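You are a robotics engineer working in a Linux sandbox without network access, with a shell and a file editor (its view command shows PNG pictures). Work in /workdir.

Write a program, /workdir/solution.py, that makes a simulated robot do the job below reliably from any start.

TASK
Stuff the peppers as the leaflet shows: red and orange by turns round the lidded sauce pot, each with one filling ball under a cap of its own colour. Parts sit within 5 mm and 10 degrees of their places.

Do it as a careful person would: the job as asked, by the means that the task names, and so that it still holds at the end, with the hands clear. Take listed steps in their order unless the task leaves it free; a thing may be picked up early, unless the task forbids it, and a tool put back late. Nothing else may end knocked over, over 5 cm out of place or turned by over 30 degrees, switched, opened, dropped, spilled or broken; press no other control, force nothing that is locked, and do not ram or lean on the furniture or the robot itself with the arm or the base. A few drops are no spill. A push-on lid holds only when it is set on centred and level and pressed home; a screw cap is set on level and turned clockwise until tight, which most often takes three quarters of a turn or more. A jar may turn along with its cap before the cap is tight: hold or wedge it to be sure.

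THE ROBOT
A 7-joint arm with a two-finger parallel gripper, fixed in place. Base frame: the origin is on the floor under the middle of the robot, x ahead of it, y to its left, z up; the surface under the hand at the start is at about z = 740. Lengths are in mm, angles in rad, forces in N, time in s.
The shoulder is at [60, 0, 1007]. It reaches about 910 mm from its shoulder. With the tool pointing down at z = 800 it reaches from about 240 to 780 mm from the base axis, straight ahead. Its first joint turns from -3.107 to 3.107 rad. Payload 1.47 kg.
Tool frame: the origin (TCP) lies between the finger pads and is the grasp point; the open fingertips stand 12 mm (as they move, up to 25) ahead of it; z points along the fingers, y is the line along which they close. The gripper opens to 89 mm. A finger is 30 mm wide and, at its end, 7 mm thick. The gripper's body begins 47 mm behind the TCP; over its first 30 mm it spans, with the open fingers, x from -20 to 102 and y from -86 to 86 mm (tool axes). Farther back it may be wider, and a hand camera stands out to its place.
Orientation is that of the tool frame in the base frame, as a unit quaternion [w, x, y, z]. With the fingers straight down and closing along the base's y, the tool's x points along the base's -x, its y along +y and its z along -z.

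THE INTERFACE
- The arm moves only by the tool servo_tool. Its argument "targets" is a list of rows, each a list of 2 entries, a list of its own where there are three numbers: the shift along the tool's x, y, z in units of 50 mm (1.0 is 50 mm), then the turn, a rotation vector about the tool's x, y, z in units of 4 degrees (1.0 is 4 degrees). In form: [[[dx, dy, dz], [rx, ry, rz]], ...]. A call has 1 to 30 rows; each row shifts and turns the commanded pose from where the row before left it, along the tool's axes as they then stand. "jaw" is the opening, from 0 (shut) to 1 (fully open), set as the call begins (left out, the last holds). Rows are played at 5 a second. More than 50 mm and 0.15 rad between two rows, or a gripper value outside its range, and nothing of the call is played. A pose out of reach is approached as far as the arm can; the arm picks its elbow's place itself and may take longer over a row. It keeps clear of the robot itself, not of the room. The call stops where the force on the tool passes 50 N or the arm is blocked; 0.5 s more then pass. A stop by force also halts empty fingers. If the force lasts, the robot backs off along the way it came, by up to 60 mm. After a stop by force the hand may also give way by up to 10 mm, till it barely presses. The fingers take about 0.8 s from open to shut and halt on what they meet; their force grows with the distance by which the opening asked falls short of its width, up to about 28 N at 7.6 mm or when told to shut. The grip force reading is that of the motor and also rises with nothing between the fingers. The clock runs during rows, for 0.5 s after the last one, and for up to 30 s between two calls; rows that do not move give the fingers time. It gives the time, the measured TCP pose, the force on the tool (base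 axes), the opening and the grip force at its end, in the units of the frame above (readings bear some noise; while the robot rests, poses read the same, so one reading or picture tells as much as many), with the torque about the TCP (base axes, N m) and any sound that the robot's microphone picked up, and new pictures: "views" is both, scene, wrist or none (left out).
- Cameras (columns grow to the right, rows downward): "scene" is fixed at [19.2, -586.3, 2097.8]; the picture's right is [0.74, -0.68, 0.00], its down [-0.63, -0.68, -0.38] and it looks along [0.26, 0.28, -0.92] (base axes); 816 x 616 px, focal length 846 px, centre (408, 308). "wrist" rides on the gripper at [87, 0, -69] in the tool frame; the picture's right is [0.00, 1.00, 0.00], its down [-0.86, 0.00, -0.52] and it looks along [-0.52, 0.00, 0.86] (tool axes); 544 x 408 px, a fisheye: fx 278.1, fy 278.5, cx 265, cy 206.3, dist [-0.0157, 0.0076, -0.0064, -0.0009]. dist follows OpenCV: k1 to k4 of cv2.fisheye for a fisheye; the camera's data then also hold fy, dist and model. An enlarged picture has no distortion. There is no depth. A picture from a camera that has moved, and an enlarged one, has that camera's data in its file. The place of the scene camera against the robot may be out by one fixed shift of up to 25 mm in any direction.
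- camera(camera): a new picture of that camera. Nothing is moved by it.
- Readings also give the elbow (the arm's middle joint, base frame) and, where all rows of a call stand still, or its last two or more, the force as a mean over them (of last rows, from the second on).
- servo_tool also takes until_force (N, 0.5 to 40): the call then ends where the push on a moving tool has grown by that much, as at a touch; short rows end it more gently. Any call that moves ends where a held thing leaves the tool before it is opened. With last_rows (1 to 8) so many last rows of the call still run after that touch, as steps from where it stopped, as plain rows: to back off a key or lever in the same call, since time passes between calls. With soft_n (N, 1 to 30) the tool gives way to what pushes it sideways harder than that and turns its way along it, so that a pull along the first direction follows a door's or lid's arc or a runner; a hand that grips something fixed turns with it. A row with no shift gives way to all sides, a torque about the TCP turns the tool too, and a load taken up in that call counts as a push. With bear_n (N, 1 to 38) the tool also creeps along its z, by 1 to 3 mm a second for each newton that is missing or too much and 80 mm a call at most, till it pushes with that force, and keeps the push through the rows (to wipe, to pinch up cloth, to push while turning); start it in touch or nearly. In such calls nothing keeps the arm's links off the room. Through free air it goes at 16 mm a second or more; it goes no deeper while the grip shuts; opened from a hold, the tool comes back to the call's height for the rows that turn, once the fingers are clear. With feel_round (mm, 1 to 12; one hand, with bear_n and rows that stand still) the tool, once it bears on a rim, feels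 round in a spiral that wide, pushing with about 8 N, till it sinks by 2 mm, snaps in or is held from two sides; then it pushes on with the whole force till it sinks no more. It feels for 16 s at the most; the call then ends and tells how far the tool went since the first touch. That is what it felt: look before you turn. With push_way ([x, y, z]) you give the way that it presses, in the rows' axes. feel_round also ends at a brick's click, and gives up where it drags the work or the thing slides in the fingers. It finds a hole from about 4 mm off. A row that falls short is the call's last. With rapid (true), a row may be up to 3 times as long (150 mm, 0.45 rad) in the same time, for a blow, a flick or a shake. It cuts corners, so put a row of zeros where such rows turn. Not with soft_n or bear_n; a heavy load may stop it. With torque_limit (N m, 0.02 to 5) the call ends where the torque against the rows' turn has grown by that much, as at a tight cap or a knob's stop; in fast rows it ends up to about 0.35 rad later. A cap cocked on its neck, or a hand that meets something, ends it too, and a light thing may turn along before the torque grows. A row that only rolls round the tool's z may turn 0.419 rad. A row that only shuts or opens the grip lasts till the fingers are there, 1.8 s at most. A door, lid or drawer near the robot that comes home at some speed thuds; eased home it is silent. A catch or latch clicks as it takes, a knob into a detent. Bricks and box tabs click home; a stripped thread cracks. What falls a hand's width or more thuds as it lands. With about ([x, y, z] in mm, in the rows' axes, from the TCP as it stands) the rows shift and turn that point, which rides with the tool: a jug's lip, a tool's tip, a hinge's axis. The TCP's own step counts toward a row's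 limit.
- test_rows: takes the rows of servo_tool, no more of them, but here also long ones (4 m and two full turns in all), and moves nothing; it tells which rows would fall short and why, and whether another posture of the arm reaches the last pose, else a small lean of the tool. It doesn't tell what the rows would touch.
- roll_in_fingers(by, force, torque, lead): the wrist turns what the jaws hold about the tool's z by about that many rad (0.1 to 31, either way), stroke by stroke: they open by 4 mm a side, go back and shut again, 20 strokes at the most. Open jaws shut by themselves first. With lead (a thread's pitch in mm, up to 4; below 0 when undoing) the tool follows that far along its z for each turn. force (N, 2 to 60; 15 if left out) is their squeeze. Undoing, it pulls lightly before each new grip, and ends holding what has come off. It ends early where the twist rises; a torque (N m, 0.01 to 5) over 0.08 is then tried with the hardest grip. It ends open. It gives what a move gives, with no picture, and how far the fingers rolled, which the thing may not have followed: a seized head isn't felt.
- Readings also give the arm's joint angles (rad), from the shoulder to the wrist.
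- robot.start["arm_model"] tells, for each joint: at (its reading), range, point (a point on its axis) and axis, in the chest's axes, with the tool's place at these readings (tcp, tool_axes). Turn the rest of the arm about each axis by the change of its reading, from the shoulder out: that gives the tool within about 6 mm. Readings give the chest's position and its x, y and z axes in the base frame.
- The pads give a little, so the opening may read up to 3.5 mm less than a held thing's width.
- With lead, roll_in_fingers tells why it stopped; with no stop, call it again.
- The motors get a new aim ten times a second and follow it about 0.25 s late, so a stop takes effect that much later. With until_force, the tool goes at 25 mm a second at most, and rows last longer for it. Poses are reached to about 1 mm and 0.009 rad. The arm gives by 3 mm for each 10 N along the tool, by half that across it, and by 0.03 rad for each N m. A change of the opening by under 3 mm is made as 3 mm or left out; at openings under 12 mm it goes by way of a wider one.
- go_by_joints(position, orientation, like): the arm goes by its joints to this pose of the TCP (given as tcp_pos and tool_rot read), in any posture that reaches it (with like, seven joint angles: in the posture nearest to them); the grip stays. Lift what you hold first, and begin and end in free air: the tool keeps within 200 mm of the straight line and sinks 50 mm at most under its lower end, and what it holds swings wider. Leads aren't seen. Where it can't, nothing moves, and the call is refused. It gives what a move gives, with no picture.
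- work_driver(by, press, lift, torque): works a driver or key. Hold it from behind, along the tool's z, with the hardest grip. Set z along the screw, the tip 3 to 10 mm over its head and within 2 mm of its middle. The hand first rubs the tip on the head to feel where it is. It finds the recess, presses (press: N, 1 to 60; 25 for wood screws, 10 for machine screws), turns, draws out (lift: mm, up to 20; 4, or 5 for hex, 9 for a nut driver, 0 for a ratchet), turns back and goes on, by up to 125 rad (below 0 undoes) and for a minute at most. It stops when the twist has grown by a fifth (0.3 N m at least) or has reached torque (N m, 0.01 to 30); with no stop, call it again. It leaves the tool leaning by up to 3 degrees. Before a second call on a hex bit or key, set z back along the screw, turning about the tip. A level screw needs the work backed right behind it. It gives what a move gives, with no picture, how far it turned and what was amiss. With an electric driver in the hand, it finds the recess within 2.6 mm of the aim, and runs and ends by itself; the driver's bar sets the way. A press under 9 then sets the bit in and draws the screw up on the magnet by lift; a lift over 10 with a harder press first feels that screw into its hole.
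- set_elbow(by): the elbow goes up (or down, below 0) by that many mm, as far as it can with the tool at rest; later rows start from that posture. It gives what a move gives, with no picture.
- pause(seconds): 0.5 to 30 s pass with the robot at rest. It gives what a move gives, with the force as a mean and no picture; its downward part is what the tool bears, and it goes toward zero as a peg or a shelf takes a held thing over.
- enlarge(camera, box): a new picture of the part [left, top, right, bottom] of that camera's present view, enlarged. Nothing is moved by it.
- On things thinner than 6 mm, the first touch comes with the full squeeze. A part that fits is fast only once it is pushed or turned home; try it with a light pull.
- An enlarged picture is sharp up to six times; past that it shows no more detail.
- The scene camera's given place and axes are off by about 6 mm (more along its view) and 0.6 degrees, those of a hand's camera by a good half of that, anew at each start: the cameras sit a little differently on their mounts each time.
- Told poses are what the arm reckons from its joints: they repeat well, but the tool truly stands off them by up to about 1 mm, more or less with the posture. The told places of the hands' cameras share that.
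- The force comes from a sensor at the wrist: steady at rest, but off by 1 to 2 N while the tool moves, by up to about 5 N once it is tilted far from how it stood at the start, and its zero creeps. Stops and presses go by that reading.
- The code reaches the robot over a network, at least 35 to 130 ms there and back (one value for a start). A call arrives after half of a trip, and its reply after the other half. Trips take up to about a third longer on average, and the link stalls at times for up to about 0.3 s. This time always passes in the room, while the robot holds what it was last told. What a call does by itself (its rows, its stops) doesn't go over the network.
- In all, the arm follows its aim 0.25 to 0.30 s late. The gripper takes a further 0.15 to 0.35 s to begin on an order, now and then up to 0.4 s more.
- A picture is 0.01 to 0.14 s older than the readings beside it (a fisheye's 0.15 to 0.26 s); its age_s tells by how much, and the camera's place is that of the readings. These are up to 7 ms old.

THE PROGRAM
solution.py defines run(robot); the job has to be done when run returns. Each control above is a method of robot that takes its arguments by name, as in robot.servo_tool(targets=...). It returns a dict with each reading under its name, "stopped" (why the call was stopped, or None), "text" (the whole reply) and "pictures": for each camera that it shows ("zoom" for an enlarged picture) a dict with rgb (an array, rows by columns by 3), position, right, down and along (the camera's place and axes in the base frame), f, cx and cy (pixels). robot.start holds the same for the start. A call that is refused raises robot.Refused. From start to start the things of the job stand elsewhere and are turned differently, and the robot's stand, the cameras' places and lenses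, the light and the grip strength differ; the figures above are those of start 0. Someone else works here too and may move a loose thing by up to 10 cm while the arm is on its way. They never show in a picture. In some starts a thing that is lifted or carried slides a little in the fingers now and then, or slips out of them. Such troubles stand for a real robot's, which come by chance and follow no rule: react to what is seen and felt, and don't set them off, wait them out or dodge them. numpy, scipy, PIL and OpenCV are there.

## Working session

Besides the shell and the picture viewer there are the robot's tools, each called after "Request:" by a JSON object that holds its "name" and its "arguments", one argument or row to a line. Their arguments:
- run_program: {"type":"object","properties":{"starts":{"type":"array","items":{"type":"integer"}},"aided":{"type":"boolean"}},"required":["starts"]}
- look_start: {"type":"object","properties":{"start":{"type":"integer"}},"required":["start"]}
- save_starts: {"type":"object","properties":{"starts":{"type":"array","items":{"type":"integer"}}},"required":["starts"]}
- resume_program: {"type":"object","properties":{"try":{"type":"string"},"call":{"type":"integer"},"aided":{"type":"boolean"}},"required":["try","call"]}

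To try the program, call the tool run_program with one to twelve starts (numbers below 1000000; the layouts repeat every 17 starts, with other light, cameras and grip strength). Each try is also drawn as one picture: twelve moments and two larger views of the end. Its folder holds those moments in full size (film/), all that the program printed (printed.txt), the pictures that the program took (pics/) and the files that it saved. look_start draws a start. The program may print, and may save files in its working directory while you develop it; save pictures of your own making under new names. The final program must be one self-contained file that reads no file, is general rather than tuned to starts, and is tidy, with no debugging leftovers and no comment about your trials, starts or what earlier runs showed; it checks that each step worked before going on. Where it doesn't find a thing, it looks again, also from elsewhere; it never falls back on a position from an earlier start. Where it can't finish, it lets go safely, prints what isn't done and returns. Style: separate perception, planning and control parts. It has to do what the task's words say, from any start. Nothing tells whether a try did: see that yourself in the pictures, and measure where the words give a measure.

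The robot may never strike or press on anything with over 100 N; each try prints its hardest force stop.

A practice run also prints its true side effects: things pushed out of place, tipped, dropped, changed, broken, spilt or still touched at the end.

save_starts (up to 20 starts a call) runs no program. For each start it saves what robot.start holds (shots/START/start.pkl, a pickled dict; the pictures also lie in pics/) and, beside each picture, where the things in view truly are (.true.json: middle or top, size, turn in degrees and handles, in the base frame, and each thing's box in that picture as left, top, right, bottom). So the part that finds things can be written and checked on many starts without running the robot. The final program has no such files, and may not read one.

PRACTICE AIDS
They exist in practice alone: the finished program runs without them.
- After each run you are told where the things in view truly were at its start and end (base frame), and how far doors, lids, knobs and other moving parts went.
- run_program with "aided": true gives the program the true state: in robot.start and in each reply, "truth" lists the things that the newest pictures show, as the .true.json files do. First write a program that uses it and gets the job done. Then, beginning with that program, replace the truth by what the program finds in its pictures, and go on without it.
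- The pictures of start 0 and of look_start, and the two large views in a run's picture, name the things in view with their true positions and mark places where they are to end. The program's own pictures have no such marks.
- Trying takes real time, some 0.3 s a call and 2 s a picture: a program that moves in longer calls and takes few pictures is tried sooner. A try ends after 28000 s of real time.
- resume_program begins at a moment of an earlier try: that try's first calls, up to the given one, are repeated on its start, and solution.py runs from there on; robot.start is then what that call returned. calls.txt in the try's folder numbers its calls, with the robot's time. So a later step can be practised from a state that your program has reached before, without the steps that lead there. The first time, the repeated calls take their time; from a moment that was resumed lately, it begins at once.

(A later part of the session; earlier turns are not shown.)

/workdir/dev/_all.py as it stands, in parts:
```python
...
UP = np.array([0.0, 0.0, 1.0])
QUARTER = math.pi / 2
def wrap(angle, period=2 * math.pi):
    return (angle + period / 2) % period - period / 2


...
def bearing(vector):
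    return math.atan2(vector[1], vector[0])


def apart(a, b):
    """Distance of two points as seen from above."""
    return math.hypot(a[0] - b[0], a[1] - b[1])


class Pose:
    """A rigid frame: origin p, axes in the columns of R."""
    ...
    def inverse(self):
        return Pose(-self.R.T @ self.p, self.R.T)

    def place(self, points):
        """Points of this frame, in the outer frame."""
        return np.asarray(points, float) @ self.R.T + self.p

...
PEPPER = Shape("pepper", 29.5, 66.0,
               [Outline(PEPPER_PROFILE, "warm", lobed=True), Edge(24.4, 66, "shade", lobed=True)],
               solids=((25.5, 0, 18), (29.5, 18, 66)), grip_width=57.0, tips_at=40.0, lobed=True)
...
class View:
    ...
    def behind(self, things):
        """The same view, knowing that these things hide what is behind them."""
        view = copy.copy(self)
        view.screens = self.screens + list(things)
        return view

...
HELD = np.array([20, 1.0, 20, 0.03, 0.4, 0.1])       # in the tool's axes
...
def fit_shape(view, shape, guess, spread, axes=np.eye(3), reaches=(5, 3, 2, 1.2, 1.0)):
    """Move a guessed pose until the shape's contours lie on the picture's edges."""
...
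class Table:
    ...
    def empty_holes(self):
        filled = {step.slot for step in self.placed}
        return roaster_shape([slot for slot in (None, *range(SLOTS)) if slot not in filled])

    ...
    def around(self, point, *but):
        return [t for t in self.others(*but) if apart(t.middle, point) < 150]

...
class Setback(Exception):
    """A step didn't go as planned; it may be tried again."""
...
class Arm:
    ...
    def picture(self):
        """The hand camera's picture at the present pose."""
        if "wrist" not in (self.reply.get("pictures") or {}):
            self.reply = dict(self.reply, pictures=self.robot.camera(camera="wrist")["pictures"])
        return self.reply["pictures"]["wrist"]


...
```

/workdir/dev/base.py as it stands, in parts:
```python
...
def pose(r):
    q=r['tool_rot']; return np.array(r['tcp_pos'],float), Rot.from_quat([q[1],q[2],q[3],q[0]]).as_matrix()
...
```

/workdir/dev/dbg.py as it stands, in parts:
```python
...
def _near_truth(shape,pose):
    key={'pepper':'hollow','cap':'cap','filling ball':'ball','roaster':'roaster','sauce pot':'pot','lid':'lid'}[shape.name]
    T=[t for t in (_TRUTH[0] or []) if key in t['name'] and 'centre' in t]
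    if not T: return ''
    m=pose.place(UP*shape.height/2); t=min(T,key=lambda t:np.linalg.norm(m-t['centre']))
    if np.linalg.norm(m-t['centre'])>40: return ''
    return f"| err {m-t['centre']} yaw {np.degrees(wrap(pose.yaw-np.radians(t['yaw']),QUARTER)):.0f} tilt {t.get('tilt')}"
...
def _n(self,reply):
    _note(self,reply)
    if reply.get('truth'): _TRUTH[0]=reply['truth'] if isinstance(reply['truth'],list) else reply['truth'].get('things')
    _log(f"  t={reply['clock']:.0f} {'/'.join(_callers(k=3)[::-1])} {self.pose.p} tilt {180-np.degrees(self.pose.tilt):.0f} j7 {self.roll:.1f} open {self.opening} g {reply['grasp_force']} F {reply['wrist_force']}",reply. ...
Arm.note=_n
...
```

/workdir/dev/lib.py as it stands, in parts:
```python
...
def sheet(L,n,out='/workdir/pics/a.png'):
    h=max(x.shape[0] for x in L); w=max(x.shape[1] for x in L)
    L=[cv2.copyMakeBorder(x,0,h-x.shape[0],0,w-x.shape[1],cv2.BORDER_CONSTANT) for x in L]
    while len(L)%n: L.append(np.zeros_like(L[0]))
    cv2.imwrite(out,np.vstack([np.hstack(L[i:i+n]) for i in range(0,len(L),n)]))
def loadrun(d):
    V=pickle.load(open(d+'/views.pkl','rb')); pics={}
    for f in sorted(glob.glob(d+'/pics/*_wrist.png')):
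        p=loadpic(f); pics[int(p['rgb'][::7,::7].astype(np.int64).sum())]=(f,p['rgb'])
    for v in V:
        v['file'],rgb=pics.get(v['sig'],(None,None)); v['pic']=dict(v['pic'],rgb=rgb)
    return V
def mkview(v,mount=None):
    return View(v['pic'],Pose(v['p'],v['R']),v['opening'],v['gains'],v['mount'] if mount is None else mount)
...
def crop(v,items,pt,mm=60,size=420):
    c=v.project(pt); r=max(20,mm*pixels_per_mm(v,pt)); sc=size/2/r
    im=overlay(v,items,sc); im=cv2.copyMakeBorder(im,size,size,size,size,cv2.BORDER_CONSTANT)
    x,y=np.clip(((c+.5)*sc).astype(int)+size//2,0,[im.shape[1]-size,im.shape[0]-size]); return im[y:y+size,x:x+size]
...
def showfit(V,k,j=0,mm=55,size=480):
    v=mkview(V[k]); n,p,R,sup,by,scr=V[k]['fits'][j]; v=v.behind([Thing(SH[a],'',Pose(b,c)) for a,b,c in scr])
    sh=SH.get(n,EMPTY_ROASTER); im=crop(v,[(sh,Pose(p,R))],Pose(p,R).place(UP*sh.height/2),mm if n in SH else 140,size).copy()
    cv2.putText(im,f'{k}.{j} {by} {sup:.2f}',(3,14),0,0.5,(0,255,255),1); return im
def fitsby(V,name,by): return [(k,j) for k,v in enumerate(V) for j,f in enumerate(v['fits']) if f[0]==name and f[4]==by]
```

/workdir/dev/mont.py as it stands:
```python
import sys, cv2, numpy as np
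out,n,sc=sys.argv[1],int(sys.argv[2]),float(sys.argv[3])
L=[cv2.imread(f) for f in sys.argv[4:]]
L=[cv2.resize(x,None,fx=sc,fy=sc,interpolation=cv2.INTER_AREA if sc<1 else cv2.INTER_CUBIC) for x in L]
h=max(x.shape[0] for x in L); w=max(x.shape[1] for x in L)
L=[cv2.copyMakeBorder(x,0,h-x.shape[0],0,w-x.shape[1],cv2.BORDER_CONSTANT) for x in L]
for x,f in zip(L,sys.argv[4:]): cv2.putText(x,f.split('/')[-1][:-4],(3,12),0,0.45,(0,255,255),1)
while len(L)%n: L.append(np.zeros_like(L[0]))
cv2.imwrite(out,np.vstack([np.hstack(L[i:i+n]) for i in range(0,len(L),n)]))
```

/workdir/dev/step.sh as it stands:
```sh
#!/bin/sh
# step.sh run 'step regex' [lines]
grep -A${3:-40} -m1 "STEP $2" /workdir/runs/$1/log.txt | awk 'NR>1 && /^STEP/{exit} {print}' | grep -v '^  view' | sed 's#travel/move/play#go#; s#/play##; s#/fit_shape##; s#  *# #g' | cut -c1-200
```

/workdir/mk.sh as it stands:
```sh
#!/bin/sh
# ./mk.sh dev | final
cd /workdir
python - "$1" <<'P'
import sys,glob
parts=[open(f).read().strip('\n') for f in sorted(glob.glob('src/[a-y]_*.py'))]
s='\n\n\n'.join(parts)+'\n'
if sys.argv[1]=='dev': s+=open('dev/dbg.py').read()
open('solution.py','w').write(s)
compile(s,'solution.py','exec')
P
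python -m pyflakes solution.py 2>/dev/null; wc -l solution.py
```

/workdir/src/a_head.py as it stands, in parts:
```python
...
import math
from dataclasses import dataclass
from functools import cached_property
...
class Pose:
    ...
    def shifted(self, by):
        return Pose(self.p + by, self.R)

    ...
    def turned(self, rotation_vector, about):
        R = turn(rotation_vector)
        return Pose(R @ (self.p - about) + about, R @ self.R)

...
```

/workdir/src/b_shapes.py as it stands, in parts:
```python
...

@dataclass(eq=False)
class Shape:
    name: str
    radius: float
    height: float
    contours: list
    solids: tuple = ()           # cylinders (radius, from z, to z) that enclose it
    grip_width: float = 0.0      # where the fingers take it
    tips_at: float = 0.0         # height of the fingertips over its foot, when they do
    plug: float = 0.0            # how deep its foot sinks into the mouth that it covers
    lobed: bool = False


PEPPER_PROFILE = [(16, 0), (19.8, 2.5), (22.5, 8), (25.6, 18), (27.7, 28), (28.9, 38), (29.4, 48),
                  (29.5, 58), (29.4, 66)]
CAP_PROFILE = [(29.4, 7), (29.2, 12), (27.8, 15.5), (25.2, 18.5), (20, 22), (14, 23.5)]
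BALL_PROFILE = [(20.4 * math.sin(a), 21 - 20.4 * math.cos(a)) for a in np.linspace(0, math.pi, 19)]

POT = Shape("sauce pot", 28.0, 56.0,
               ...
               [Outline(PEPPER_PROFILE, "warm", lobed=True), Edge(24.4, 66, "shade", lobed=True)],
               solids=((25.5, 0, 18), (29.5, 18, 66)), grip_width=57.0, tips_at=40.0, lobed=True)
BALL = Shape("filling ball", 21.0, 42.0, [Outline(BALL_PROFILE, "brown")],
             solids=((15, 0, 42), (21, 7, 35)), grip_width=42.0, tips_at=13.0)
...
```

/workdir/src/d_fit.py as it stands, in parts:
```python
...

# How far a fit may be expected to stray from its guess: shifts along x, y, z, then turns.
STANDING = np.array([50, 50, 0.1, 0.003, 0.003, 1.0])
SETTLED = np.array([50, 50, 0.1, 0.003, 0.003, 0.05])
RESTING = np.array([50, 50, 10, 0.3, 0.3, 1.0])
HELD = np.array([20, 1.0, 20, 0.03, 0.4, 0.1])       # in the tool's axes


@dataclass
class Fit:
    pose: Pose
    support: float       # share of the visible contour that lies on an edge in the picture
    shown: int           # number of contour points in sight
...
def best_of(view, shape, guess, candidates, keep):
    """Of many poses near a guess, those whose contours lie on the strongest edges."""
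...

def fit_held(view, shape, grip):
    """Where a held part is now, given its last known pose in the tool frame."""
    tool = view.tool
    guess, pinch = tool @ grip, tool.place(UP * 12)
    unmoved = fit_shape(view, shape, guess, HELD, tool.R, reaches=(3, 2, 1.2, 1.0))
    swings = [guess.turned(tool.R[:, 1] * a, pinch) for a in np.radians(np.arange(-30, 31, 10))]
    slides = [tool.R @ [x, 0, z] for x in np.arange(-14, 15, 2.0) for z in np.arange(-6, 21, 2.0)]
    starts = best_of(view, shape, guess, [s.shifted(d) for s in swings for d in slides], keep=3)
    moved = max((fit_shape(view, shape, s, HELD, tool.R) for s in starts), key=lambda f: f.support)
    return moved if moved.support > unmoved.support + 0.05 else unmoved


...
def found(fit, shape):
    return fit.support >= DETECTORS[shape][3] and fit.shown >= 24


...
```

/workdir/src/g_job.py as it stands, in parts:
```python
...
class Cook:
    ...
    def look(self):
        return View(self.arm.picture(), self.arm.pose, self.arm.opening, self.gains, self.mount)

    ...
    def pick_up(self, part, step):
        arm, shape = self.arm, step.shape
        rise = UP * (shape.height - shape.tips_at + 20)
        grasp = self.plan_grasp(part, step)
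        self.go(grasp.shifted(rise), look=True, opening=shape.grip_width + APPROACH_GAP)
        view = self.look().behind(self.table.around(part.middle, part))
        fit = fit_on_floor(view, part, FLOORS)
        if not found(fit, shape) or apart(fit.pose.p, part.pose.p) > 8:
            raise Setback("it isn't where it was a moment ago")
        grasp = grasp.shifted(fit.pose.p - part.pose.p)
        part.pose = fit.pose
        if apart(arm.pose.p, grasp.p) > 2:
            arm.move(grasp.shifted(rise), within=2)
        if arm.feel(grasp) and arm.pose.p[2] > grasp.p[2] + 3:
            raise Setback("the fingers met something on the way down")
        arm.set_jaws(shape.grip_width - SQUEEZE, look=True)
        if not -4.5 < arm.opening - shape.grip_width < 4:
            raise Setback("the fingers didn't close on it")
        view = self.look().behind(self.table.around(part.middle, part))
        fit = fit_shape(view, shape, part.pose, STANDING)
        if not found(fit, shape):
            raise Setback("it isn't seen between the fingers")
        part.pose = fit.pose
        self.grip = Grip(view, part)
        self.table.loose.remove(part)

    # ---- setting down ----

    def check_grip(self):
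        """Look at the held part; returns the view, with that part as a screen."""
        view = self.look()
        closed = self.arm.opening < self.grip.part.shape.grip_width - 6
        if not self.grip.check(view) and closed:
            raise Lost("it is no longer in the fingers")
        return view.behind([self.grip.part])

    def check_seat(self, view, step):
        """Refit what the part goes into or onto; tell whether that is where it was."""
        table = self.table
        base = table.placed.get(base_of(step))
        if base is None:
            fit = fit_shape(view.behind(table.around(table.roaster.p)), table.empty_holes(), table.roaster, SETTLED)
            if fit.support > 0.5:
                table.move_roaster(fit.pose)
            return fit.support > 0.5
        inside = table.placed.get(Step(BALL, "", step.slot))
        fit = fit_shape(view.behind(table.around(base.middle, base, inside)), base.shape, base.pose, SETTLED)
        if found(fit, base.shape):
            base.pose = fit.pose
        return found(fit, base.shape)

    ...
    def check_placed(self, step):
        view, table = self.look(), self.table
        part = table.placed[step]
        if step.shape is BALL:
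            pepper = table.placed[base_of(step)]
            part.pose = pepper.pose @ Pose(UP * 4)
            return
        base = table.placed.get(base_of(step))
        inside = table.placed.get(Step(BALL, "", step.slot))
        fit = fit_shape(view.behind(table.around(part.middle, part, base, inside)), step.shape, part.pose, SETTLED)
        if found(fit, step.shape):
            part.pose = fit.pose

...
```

View /workdir/pics/a.png

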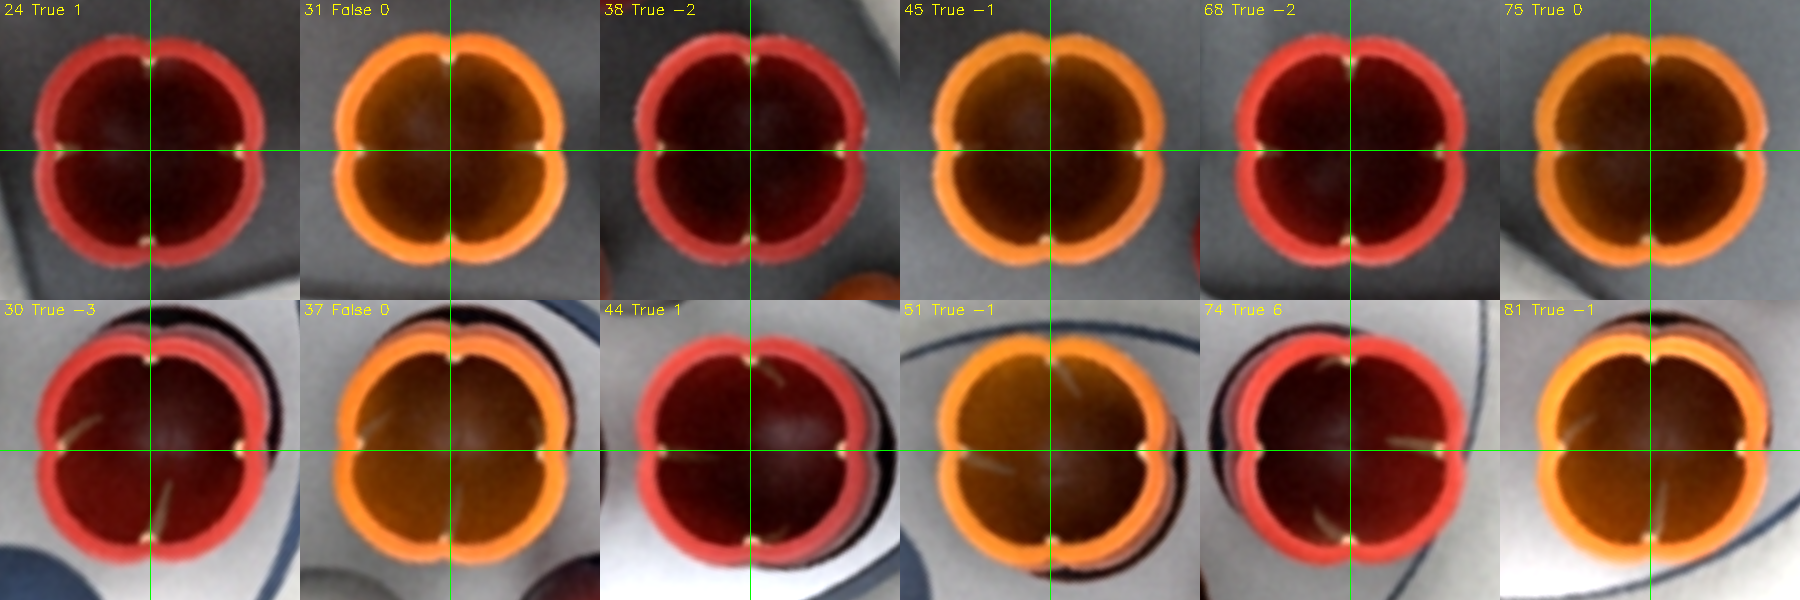

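```bash
cd /workdir; cat > /tmp/t9.py <<'E'
exec(open('/workdir/dev/lib.py').read())
V=loadrun('runs/010_start0')
class Sq:
    def __init__(s,f,M): s.f,s.M,s.channel=f,M,f.channel
    def trace(s,eye):
        p,sh=s.f.trace(np.linalg.solve(s.M,eye)); return p@s.M.T,sh
import dataclasses
for k,j in fitsby(V,'pepper','pick_up')[::2]+fitsby(V,'pepper','check')[:4]:
    n,p,R,sup,by,scr=V[k]['fits'][j]; P=Pose(p,R); v=mkview(V[k])
    y=P.R.T@v.tool.R[:,1]; x=np.cross(UP,y); res=[]
    for sy in (0.88,0.9,0.92,0.94,0.96):
        for sx in (0.98,1.0,1.02,1.04):
            M=np.eye(3)+(sy-1)*np.outer(y,y)+(sx-1)*np.outer(x,x)
            S=dataclasses.replace(PEPPER,contours=[Sq(f,M) for f in PEPPER.contours])
            f=fit_shape(v,S,P,HELD,v.tool.R); res.append((round(float(f.support),2),sy,sx,f))
    res.sort(key=lambda r:-r[0]); f=res[0][3]
    T=[t for t in V[k]['truth'] if 'hollow' in t['name'] and apart(t['centre'],p)<10]
    print(k,V[k]['opening'],round(np.degrees(wrap(bearing(y),QUARTER))),[r[:3] for r in res[:4]],(v.tool.inverse()@f.pose).p,(f.pose.place(UP*33)-T[0]['centre'],round(np.degrees(wrap(f.pose.yaw-np.radians(T[0]['yaw']),QUARTER)))) if T else '')
E
python /tmp/t9.py; python dev/mont.py pics/a.png 3 1.2 runs/007_start0/pics/0{57,58,59}_wrist.png;  grep -n "jaw" runs/007_start0/calls.txt | cut -c1-60,200-300 | head -3
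```

```text
26 54.8 -34 [(0.87, 0.94, 1.02), (0.85, 0.92, 1.0), (0.85, 0.94, 1.0), (0.85, 0.96, 1.04)] [-0.95  0.48 63.39] (array([ 1.75,  0.26, -0.5 ]), -1)
33 54.8 -25 [(0.82, 0.94, 1.04), (0.81, 0.94, 1.02), (0.8, 0.92, 1.0), (0.79, 0.92, 0.98)] [ 1.75  1.92 62.92] 
40 54.5 -18 [(0.79, 0.94, 1.04), (0.77, 0.92, 1.0), (0.77, 0.94, 1.02), (0.77, 0.96, 1.04)] [ 1.86  0.61 62.5 ] (array([2.85, 0.88, 0.19]), 0)
47 54.8 -36 [(0.8, 0.94, 0.98), (0.8, 0.96, 1.0), (0.79, 0.96, 0.98), (0.79, 0.96, 1.02)] [ 1.51 -0.15 62.05] (array([ 3.04, -0.61,  1.05]), -1)
70 54.5 -29 [(0.86, 0.96, 1.0), (0.84, 0.96, 0.98), (0.84, 0.96, 1.04), (0.83, 0.92, 0.98)] [ 0.5   1.92 62.45] (array([ 1.42,  0.95, -0.36]), 3)
77 54.8 -25 [(0.81, 0.92, 0.98), (0.81, 0.94, 1.0), (0.81, 0.94, 1.02), (0.81, 0.96, 1.04)] [ 2.24  0.41 60.97] (array([3.63, 0.36, 1.33]), -2)
27 54.5 -33 [(0.91, 0.94, 1.02), (0.91, 0.94, 1.04), (0.91, 0.96, 1.04), (0.9, 0.92, 1.0)] [-0.95 -0.64 63.36] (array([ 0.69,  0.13, -0.76]), -1)
28 54.5 -33 [(0.92, 0.9, 1.0), (0.92, 0.92, 0.98), (0.92, 0.94, 1.04), (0.9, 0.9, 0.98)] [ 0.75 -0.41 61.67] (array([ 2.93, -1.38,  1.42]), -1)
34 54.8 -22 [(0.83, 0.96, 1.04), (0.81, 0.92, 0.98), (0.81, 0.94, 1.02), (0.81, 0.96, 1.02)] [ 1.44 -0.41 63.05] 
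35 54.8 -21 [(0.86, 0.96, 1.02), (0.86, 0.96, 1.04), (0.85, 0.94, 1.02), (0.83, 0.92, 0.98)] [ 2.21 -0.85 62.69] 
```

View /workdir/pics/a.png

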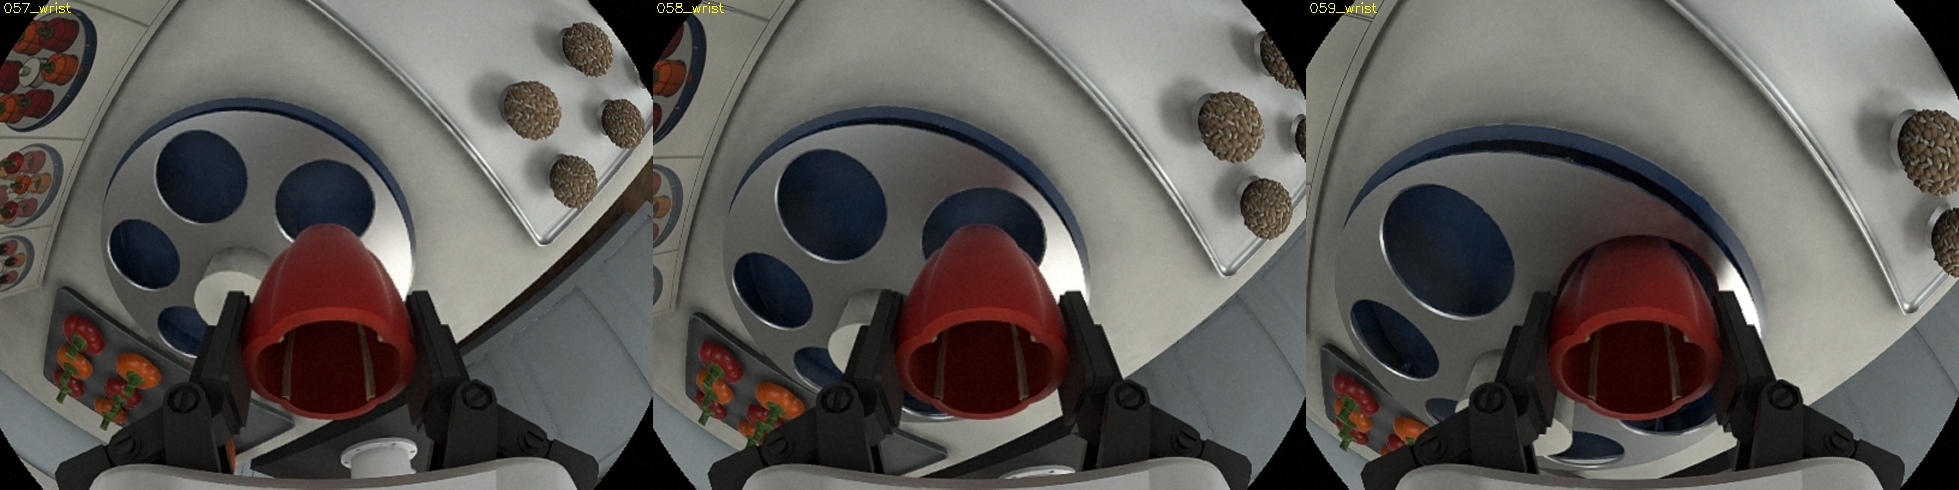

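```bash
cd /workdir; cat > dev/ed.py <<'E'
def sub(f,a,b):
    f='/workdir/src/'+f; s=open(f).read(); assert s.count(a)==1,(f,a,s.count(a)); open(f,'w').write(s.replace(a,b))
def between(f,a,b,new):
    f='/workdir/src/'+f; s=open(f).read(); assert s.count(a)==1,(f,a,s.count(a)); i=s.index(a); j=s.index(b,i+1) if b else len(s); open(f,'w').write(s[:i]+new+s[j:])
E
python - <<'E'
exec(open('/workdir/dev/ed.py').read())
sub('a_head.py','from dataclasses import dataclass','from dataclasses import dataclass, replace')
sub('b_shapes.py','''@dataclass(eq=False)
class Shape:''','''class Squashed:
    """Another contour, on a part that is deformed by a matrix."""

    def __init__(self, contour, matrix):
        self.contour, self.matrix, self.channel = contour, matrix, contour.channel

    def trace(self, eye):
        points, shown = self.contour.trace(np.linalg.solve(self.matrix, eye))
        return points @ self.matrix.T, shown


@dataclass(eq=False)
class Shape:''')
sub('b_shapes.py','''    lobed: bool = False

''','''    lobed: bool = False
    give: float = 0.0            # the share of its width that it loses in the grip

    def gripped(self, along):
        matrix = np.eye(3) - self.give * np.outer(along, along)
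        return replace(self, contours=[Squashed(c, matrix) for c in self.contours])

''')
sub('b_shapes.py','grip_width=57.0, tips_at=40.0, lobed=True','grip_width=57.0, tips_at=40.0,\n               lobed=True, give=0.06')
between('d_fit.py','# How far a fit may','@dataclass','''# How far a fit may be expected to stray from its guess: shifts along x, y, z, then turns.
STANDING = np.array([50, 50, 0.05, 0.001, 0.001, 1.0])
SHIFTED = np.array([50, 50, 0.05, 0.001, 0.001, 0.001])
RESTING = np.array([50, 50, 10, 0.3, 0.3, 1.0])
UNMOVED = np.array([0.05, 0.05, 0.05, 0.001, 0.001, 0.001])
SUNK = np.array([0.05, 0.05, 20, 0.001, 0.001, 0.001])
SLID = np.array([20, 0.3, 20, 0.001, 0.001, 0.001])          # in the tool's axes
SWUNG = np.array([20, 0.3, 20, 0.001, 0.4, 0.001])           # in the tool's axes


''')
between('d_fit.py','def fit_held','# =====','''def fit_held(view, shape, guess, swings=True):
    """Where a held part is now: the least change from the guess that explains the picture."""
    tool = view.tool
    pinch = tool.place(UP * 12)
    sunk = [guess.shifted(-UP * z) for z in np.arange(-4, 21, 1.5)]
    slid = [pose.shifted(tool.R[:, 0] * x) for pose in sunk for x in np.arange(-12, 13, 2.0)]
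    trials = [([guess], UNMOVED, np.eye(3)), (sunk, SUNK, np.eye(3)), (slid, SLID, tool.R)]
    if swings:
        angles = np.radians(np.arange(-32, 33, 8))
        trials.append(([p.turned(tool.R[:, 1] * a, pinch) for p in slid[::2] for a in angles], SWUNG, tool.R))
    fits = [max((fit_shape(view, shape, start, spread, axes, reaches=(2.5, 1.5, 1.0))
                 for start in best_of(view, shape, guess, starts, keep=3)), key=lambda f: f.support)
            for starts, spread, axes in trials]
    best = max(fit.support for fit in fits)
    return next(fit for fit in fits if fit.support > best - 0.1)


class Grip:
    """A part in the fingers, and its pose in the tool frame."""

    def __init__(self, view, part):
        self.part = part
        self.shape = part.shape.gripped(part.pose.R.T @ view.tool.R[:, 1])
        fit = fit_shape(view, self.shape, part.pose, SHIFTED)
        self.seen = found(fit, part.shape)
        self.pose = view.tool.inverse() @ fit.pose

    def check(self, view):
        """Follow the part if it has slid."""
        fit = fit_held(view, self.shape, view.tool @ self.pose, swings=self.part.shape is not BALL)
        self.seen = fit.support >= 0.45
        if self.seen:
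            self.pose = view.tool.inverse() @ fit.pose
        self.part.pose = view.tool @ self.pose


''')
between('g_job.py','''        view = self.look().behind(self.table.around(part.middle, part))
        fit = fit_shape(view, shape, part.pose, STANDING)''','        self.table.loose.remove(part)\n\n    # ---- setting','''        grip = Grip(self.look().behind(self.table.around(part.middle, part)), part)
        if not grip.seen:
            raise Setback("it isn't seen between the fingers")
        self.grip = grip
''')
sub('g_job.py','''        if not self.grip.check(view) and closed:''','''        self.grip.check(view)
        if closed and not self.grip.seen:''')
sub('g_job.py','table.empty_holes(), table.roaster, SETTLED)','table.empty_holes(), table.roaster, SHIFTED)')
sub('g_job.py','base.shape, base.pose, SETTLED)','base.shape, base.pose, SHIFTED)')
sub('g_job.py','step.shape, part.pose, SETTLED)','step.shape, part.pose, STANDING)')
E
sed -i "s/'sauce pot':'pot','lid':'lid'}/'sauce pot':'pot','lid':'lid'}/; s/T=\[t for t in (_TRUTH\[0\] or \[\]) if key in t\['name'\]/T=[t for t in (_TRUTH[0] or []) if key in t['name'] and (key!='pot' or 'lid' not in t['name'])/; s/reply.get('stopped') or ''/(reply.get('stopped') or '')[:70]/" dev/dbg.py; ./mk.sh dev
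```

```text
1438 solution.py
```

Request:
{"name": "run_program", "arguments": {
  "starts": [0],
  "aided": true
}}

```text
start 0: the program ran to its end; ended at 638 s after 215 calls; force stops 0; side effects: bell top is still touched; picture: runs/011_start0/film.png
truly, at the start (base frame, mm): pepper roaster middle [440.0, -166.0, 758.0], turned -90.0 degrees; red hollow pepper middle [275.0, 213.0, 777.0], turned -86.0 degrees; red pepper cap middle [440.0, 141.0, 767.0], turned -86.0 degrees; filling ball middle [315.0, -407.0, 765.0], turned -86.0 degrees; orange hollow pepper middle [281.0, 131.0, 777.0], turned -49.0 degrees; orange pepper cap middle [435.0, 223.0, 767.0], turned -33.0 degrees; filling ball middle [321.0, -485.0, 765.0], turned -25.0 degrees; red hollow pepper middle [286.0, 49.0, 777.0], turned -12.0 degrees; red pepper cap middle [515.0, 228.0, 767.0], turned 20.0 degrees; filling ball middle [326.0, -563.0, 765.0], turned 36.0 degrees; orange hollow pepper middle [360.0, 136.0, 777.0], turned 25.0 degrees; orange pepper cap middle [445.0, 59.0, 767.0], turned 73.0 degrees; filling ball middle [390.0, -402.0, 765.0], turned 97.0 degrees; red hollow pepper middle [355.0, 218.0, 777.0], turned 62.0 degrees; red pepper cap middle [525.0, 64.0, 767.0], turned 126.0 degrees; filling ball middle [395.0, -479.0, 765.0], turned 158.0 degrees
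truly, at the end (base frame, mm): pepper roaster middle [440.0, -166.0, 758.0], turned -90.0 degrees; red hollow pepper middle [369.0, -125.0, 778.0], turned -179.0 degrees; red pepper cap middle [440.0, 141.0, 767.0], turned -86.0 degrees; filling ball middle [512.0, -208.0, 777.0], turned -54.0 degrees; orange hollow pepper middle [369.0, -207.0, 778.0], turned -92.0 degrees; orange pepper cap middle [435.0, 223.0, 767.0], turned -33.0 degrees; filling ball middle [439.0, -84.0, 777.0], turned 20.0 degrees; red hollow pepper middle [440.0, -249.0, 778.0], turned -91.0 degrees; red pepper cap middle [515.0, 228.0, 767.0], turned 20.0 degrees; filling ball middle [369.0, -206.0, 777.0], turned 74.0 degrees; orange hollow pepper middle [439.0, -83.0, 778.0], turned 2.0 degrees; orange pepper cap middle [445.0, 59.0, 767.0], turned 73.0 degrees; filling ball middle [438.0, -248.0, 777.0], turned 112.0 degrees; red hollow pepper middle [510.0, -126.0, 778.0], turned 91.0 degrees; red pepper cap middle [442.0, -251.0, 849.0], turned 86.0 degrees; filling ball middle [510.0, -126.0, 777.0], turned -171.0 degrees
filling ball in place 4: it isn't where it was a moment ago; trying again
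red cap in place 1: it isn't seen between the fingers; trying again
red cap in place 1: it doesn't go into its seat; trying again
red cap in place 1: it doesn't go into its seat; trying again
red cap in place 1: it doesn't go into its seat; trying again
red cap in place 1: it doesn't go into its seat; trying again
Stopped: it failed too often. Not done: red cap in place 1; orange cap in place 2; red cap in place 3; orange cap in place 4; red cap in place 5; orange cap in place 6.
real 420 cpu 74 views 148
```

```bash
cd /workdir; dev/step.sh 011_start0 'filling ball in place 4' 60; dev/step.sh 011_start0 'red cap' 44; cat > /tmp/t7.py <<'E'
exec(open('/workdir/dev/lib.py').read())
V=loadrun('runs/011_start0')
A=[(k,j) for k,v in enumerate(V) for j,f in enumerate(v['fits']) if f[0]=='cap' and f[4]!='find_upright' and 'cap' in v['step'] and f[1][2]>741]
B=[k for k,v in enumerate(V) if 'check_placed' in v['by'] and 'ball' in v['step']]
ims=[showfit(V,*a) for a in A[:8]]
for k in B[:4]:
    v=mkview(V[k]); T=min([t for t in V[k]['truth'] if 'ball' in t['name']],key=lambda t:apart(t['centre'],v.camera.p)); ims.append(crop(v,[(BALL,Pose(np.array(T['centre'])-UP*21))],np.array(T['centre']),60,480))
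sheet(ims,4)
E
python /tmp/t7.py
```

```text
STEP filling ball in place 4
 t=421 go [ 296.9 -435.5 911.6] tilt 20 j7 0.8 open 56.0 g 0.1 F [-0.3, -0.3, 0.2] 
 t=424 go [ 321.8 -485.1 829. ] tilt 0 j7 0.6 open 56.0 g 0.0 F [0.1, -0.1, 0.0] 
 fit_on_floor filling ball [ 321.6 -485.9 744. ] yaw -30 tilt 0.0 sup 0.51/72 tool [ 0.8 0.4 85. ] | err [ 0.6 -0.9 0. ] yaw -5 tilt 0
 fit_on_floor filling ball [ 319.8 -484.4 740. ] yaw -19 tilt 0.0 sup 0.44/72 tool [-1.4 1.3 89. ] | err [-1.2 0.6 -4. ] yaw 6 tilt 0
!! Setback it isn't where it was a moment ago
 t=425 do/set_jaws [ 321.8 -485.2 829.2] tilt 0 j7 0.6 open 56.0 g 0.1 F [-0.1, 0.1, -0.1] 
 t=428 go [ 295.7 -435.3 913.6] tilt 20 j7 0.8 open 56.0 g 0.1 F [-0.3, -0.1, 0.1] 
 t=431 go [ 322.2 -484.9 830.3] tilt 0 j7 0.6 open 56.0 g 0.1 F [-0.1, 0.0, 0.0] 
 fit_on_floor filling ball [ 321.4 -485.4 744. ] yaw -13 tilt 0.0 sup 0.56/72 tool [-0.1 1.1 86.3] | err [ 0.4 -0.4 0. ] yaw 12 tilt 0
 fit_on_floor filling ball [ 320.5 -484.1 740. ] yaw -2 tilt 0.0 sup 0.36/72 tool [-1.7 1.3 90.3] | err [-0.5 0.9 -4. ] yaw 23 tilt 0
 t=435 pick_up/feel [ 321. -485.6 780.1] tilt 0 j7 0.6 open 56.0 g 0.1 F [0.1, 0.1, -0.1] 
 t=437 pick_up/set_jaws [ 320.9 -485.5 779.9] tilt 0 j7 0.6 open 40.5 g 17.7 F [0.2, 0.0, 0.1] 
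 pick_up filling ball [ 322.6 -485.5 744. ] yaw -13 tilt 0.0 sup 0.64/66 tool [ 0.9 -1.5 35.9] | err [ 1.6 -0.5 1. ] yaw 12 tilt 0
 t=443 go [405.8 -77.2 916.3] tilt 0 j7 0.7 open 40.5 g 17.3 F [0.0, 0.0, -0.5] 
 check/fit_held filling ball [406.9 -76. 880.4] yaw 32 tilt 0.2 sup 0.55/67 tool [ 0.9 -1.4 35.9] | err [2. 1. 0.4] yaw 12 tilt 0
 check_seat pepper [440.8 -83.4 744.9] yaw -88 tilt 0.0 sup 0.88/144 tool [ 35.9 -4.5 171.2] | err [ 0.8 -0.4 -0.1] yaw -0 tilt 0
 t=445 go [439.5 -84.3 856. ] tilt 0 j7 0.7 open 40.5 g 17.5 F [-0.1, 0.1, -0.2] 
 check/fit_held filling ball [440.8 -82.9 818.8] yaw 32 tilt 0.4 sup 0.48/66 tool [ 0.9 -1.4 37.2] | err [ 1.8 -0. -0.2] yaw 13 tilt 1
 check_seat pepper [441.3 -83.4 744.9] yaw -88 tilt 0.0 sup 0.69/89 tool [ 1.6 -0.5 111.1] | err [ 1.3 -0.4 -0.1] yaw -0 tilt 0
 t=448 set_down/feel [440.6 -84. 834.4] tilt 0 j7 0.7 open 40.5 g 17.3 F [-0.3, -0.4, 1.1] stopped in row 10: the force on the tool changed by as much as was ask 
 t=450 set_down/set_jaws [440. -84.7 834.5] tilt 0 j7 0.7 open 52.8 g 0.1 F [-0.1, -0.1, -0.1] 
 t=452 go [406.2 -74.4 917. ] tilt 0 j7 0.7 open 52.8 g 0.1 F [0.1, -0.1, 0.1] 
STEP red cap in place 1
 t=508 go [467.5 57.4 915.1] tilt 20 j7 0.7 open 25.5 g 0.0 F [0.0, 0.4, -0.1] 
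 t=512 go [526.1 63.9 834.4] tilt 0 j7 0.6 open 25.5 g 0.0 F [0.0, 0.3, -0.1] 
 fit_on_floor cap [527.5 63.7 744. ] yaw 34 tilt 0.0 sup 0.70/148 tool [ 1.1 0.5 90.4] | err [ 2.5 -0.3 0. ] yaw -2 tilt 0
 fit_on_floor cap [526. 63.7 740. ] yaw 33 tilt 0.0 sup 0.48/149 tool [-0.3 0.4 94.4] | err [ 1. -0.3 -4. ] yaw -3 tilt 0
 t=515 pick_up/feel [528.4 63.8 795.5] tilt 0 j7 0.6 open 25.5 g 0.2 F [0.1, 0.3, 0.3] 
 t=517 pick_up/set_jaws [528.3 63.8 795.4] tilt 0 j7 0.6 open 11.2 g 17.8 F [0.2, 0.3, 0.4] 
 pick_up cap [527.4 64.4 744. ] yaw 34 tilt 0.0 sup 0.42/99 tool [-0.9 -0.6 51.4] | err [2.4 0.4 0. ] yaw -2 tilt 0
!! Setback it isn't seen between the fingers
 t=520 do/set_jaws [528.3 63.8 795.4] tilt 0 j7 0.6 open 26.0 g 0.1 F [0.0, 0.3, 0.2] 
 t=522 go [471. 56.6 915. ] tilt 20 j7 0.7 open 26.0 g 0.0 F [-0.2, 0.2, 0.3] 
 t=526 go [527.2 63.7 834. ] tilt 0 j7 0.5 open 26.0 g 0.2 F [0.2, 0.5, 0.3] 
 fit_on_floor cap [527.5 63.6 744. ] yaw 35 tilt 0.0 sup 0.68/150 tool [ 0.1 0.4 90. ] | err [ 2.5 -0.4 0. ] yaw -1 tilt 0
 fit_on_floor cap [526. 63.6 740. ] yaw 33 tilt 0.0 sup 0.47/150 tool [-1.4 0.3 94. ] | err [ 1. -0.4 -4. ] yaw -3 tilt 0
 t=529 pick_up/feel [527.2 63.4 795.7] tilt 0 j7 0.6 open 26.0 g 0.0 F [0.3, 0.3, 0.1] 
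 t=531 pick_up/set_jaws [527.2 63.5 795.6] tilt 0 j7 0.6 open 11.2 g 16.6 F [0.1, 0.3, 0.0] 
 pick_up cap [527.1 64.2 744. ] yaw 35 tilt 0.0 sup 0.49/91 tool [ 0.2 -0.7 51.6] | err [ 2.1 0.2 -0. ] yaw -1 tilt 0
 t=536 go [ 409.2 -232.6 931.2] tilt 0 j7 0.5 open 11.2 g 16.9 F [0.3, 0.4, 0.0] 
 check/fit_held cap [ 406.6 -230.3 873.4] yaw -3 tilt 0.1 sup 0.52/94 tool [-3. -0.9 57.9] | err [-1.3 0.8 -6.6] yaw -1 tilt 0
 check_seat pepper [ 440.9 -248.9 745. ] yaw -92 tilt 0.0 sup 0.75/144 tool [ 36.7 -1.8 186. ] | err [ 0.9 0.1 -0. ] yaw -1 tilt 0
 t=539 go [ 443.9 -250.1 878.3] tilt 0 j7 0.5 open 11.2 g 17.1 F [0.2, 0.4, -0.1] 
 check/fit_held cap [ 441.7 -248. 820.4] yaw -2 tilt 0.4 sup 0.48/94 tool [-3. -0.9 57.9] | err [-1.4 1.1 -6.6] yaw -1 tilt 0
 check_seat pepper [ 440.3 -249.7 745. ] yaw -92 tilt 0.0 sup 0.66/53 tool [ -3.7 1.2 133.3] | err [ 0.3 -0.7 -0. ] yaw -1 tilt 0
 t=540 set_down/move [ 442.5 -252.4 877.7] tilt 0 j7 0.5 open 11.2 g 16.4 F [0.0, 0.4, -0.3] 
 t=543 set_down/feel [ 442.8 -252.4 855.5] tilt 0 j7 0.5 open 11.2 g 17.1 F [0.0, 0.6, 0.2] 
 t=545 set_down/move [ 442.9 -252.2 878.1] tilt 0 j7 0.5 open 11.2 g 16.5 F [0.2, 0.5, -0.2] 
 t=548 go [ 442.4 -252.2 877.4] tilt 0 j7 0.5 open 11.2 g 16.8 F [0.2, 0.3, -0.3] 
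 check/fit_held cap [ 440. -249.9 819.6] yaw -2 tilt 0.1 sup 0.47/94 tool [-3. -0.9 57.9] | err [-1. 1.1 -6.4] yaw -0 tilt 0
 check_seat pepper [ 440.6 -249.7 745. ] yaw -92 tilt 0.0 sup 0.70/53 tool [ -2.6 -1.4 132.4] | err [ 0.6 -0.6 -0. ] yaw -1 tilt 0
 t=550 set_down/feel [ 443.2 -251.8 856.1] tilt 0 j7 0.5 open 11.2 g 17.1 F [0.2, 0.3, 0.0] 
 t=552 set_down/move [ 443.4 -251.9 877.9] tilt 0 j7 0.5 open 11.2 g 17.0 F [0.0, 0.3, -0.1] 
 t=555 go [ 442.8 -252.3 877.4] tilt 0 j7 0.5 open 11.2 g 17.0 F [0.0, 0.5, -0.1] 
 check/fit_held cap [ 440.4 -249.8 819.6] yaw -2 tilt 0.2 sup 0.46/94 tool [-3. -0.9 57.8] | err [-0.6 1.2 -6.4] yaw -0 tilt 0
 check_seat pepper [ 440.9 -249.1 745. ] yaw -92 tilt 0.0 sup 0.64/53 tool [ -2.5 -1.5 132.4] | err [ 0.9 -0.1 -0. ] yaw -1 tilt 0
 t=558 set_down/feel [ 443.1 -251.4 855.6] tilt 0 j7 0.5 open 11.2 g 16.6 F [0.2, 0.4, 0.0] 
```

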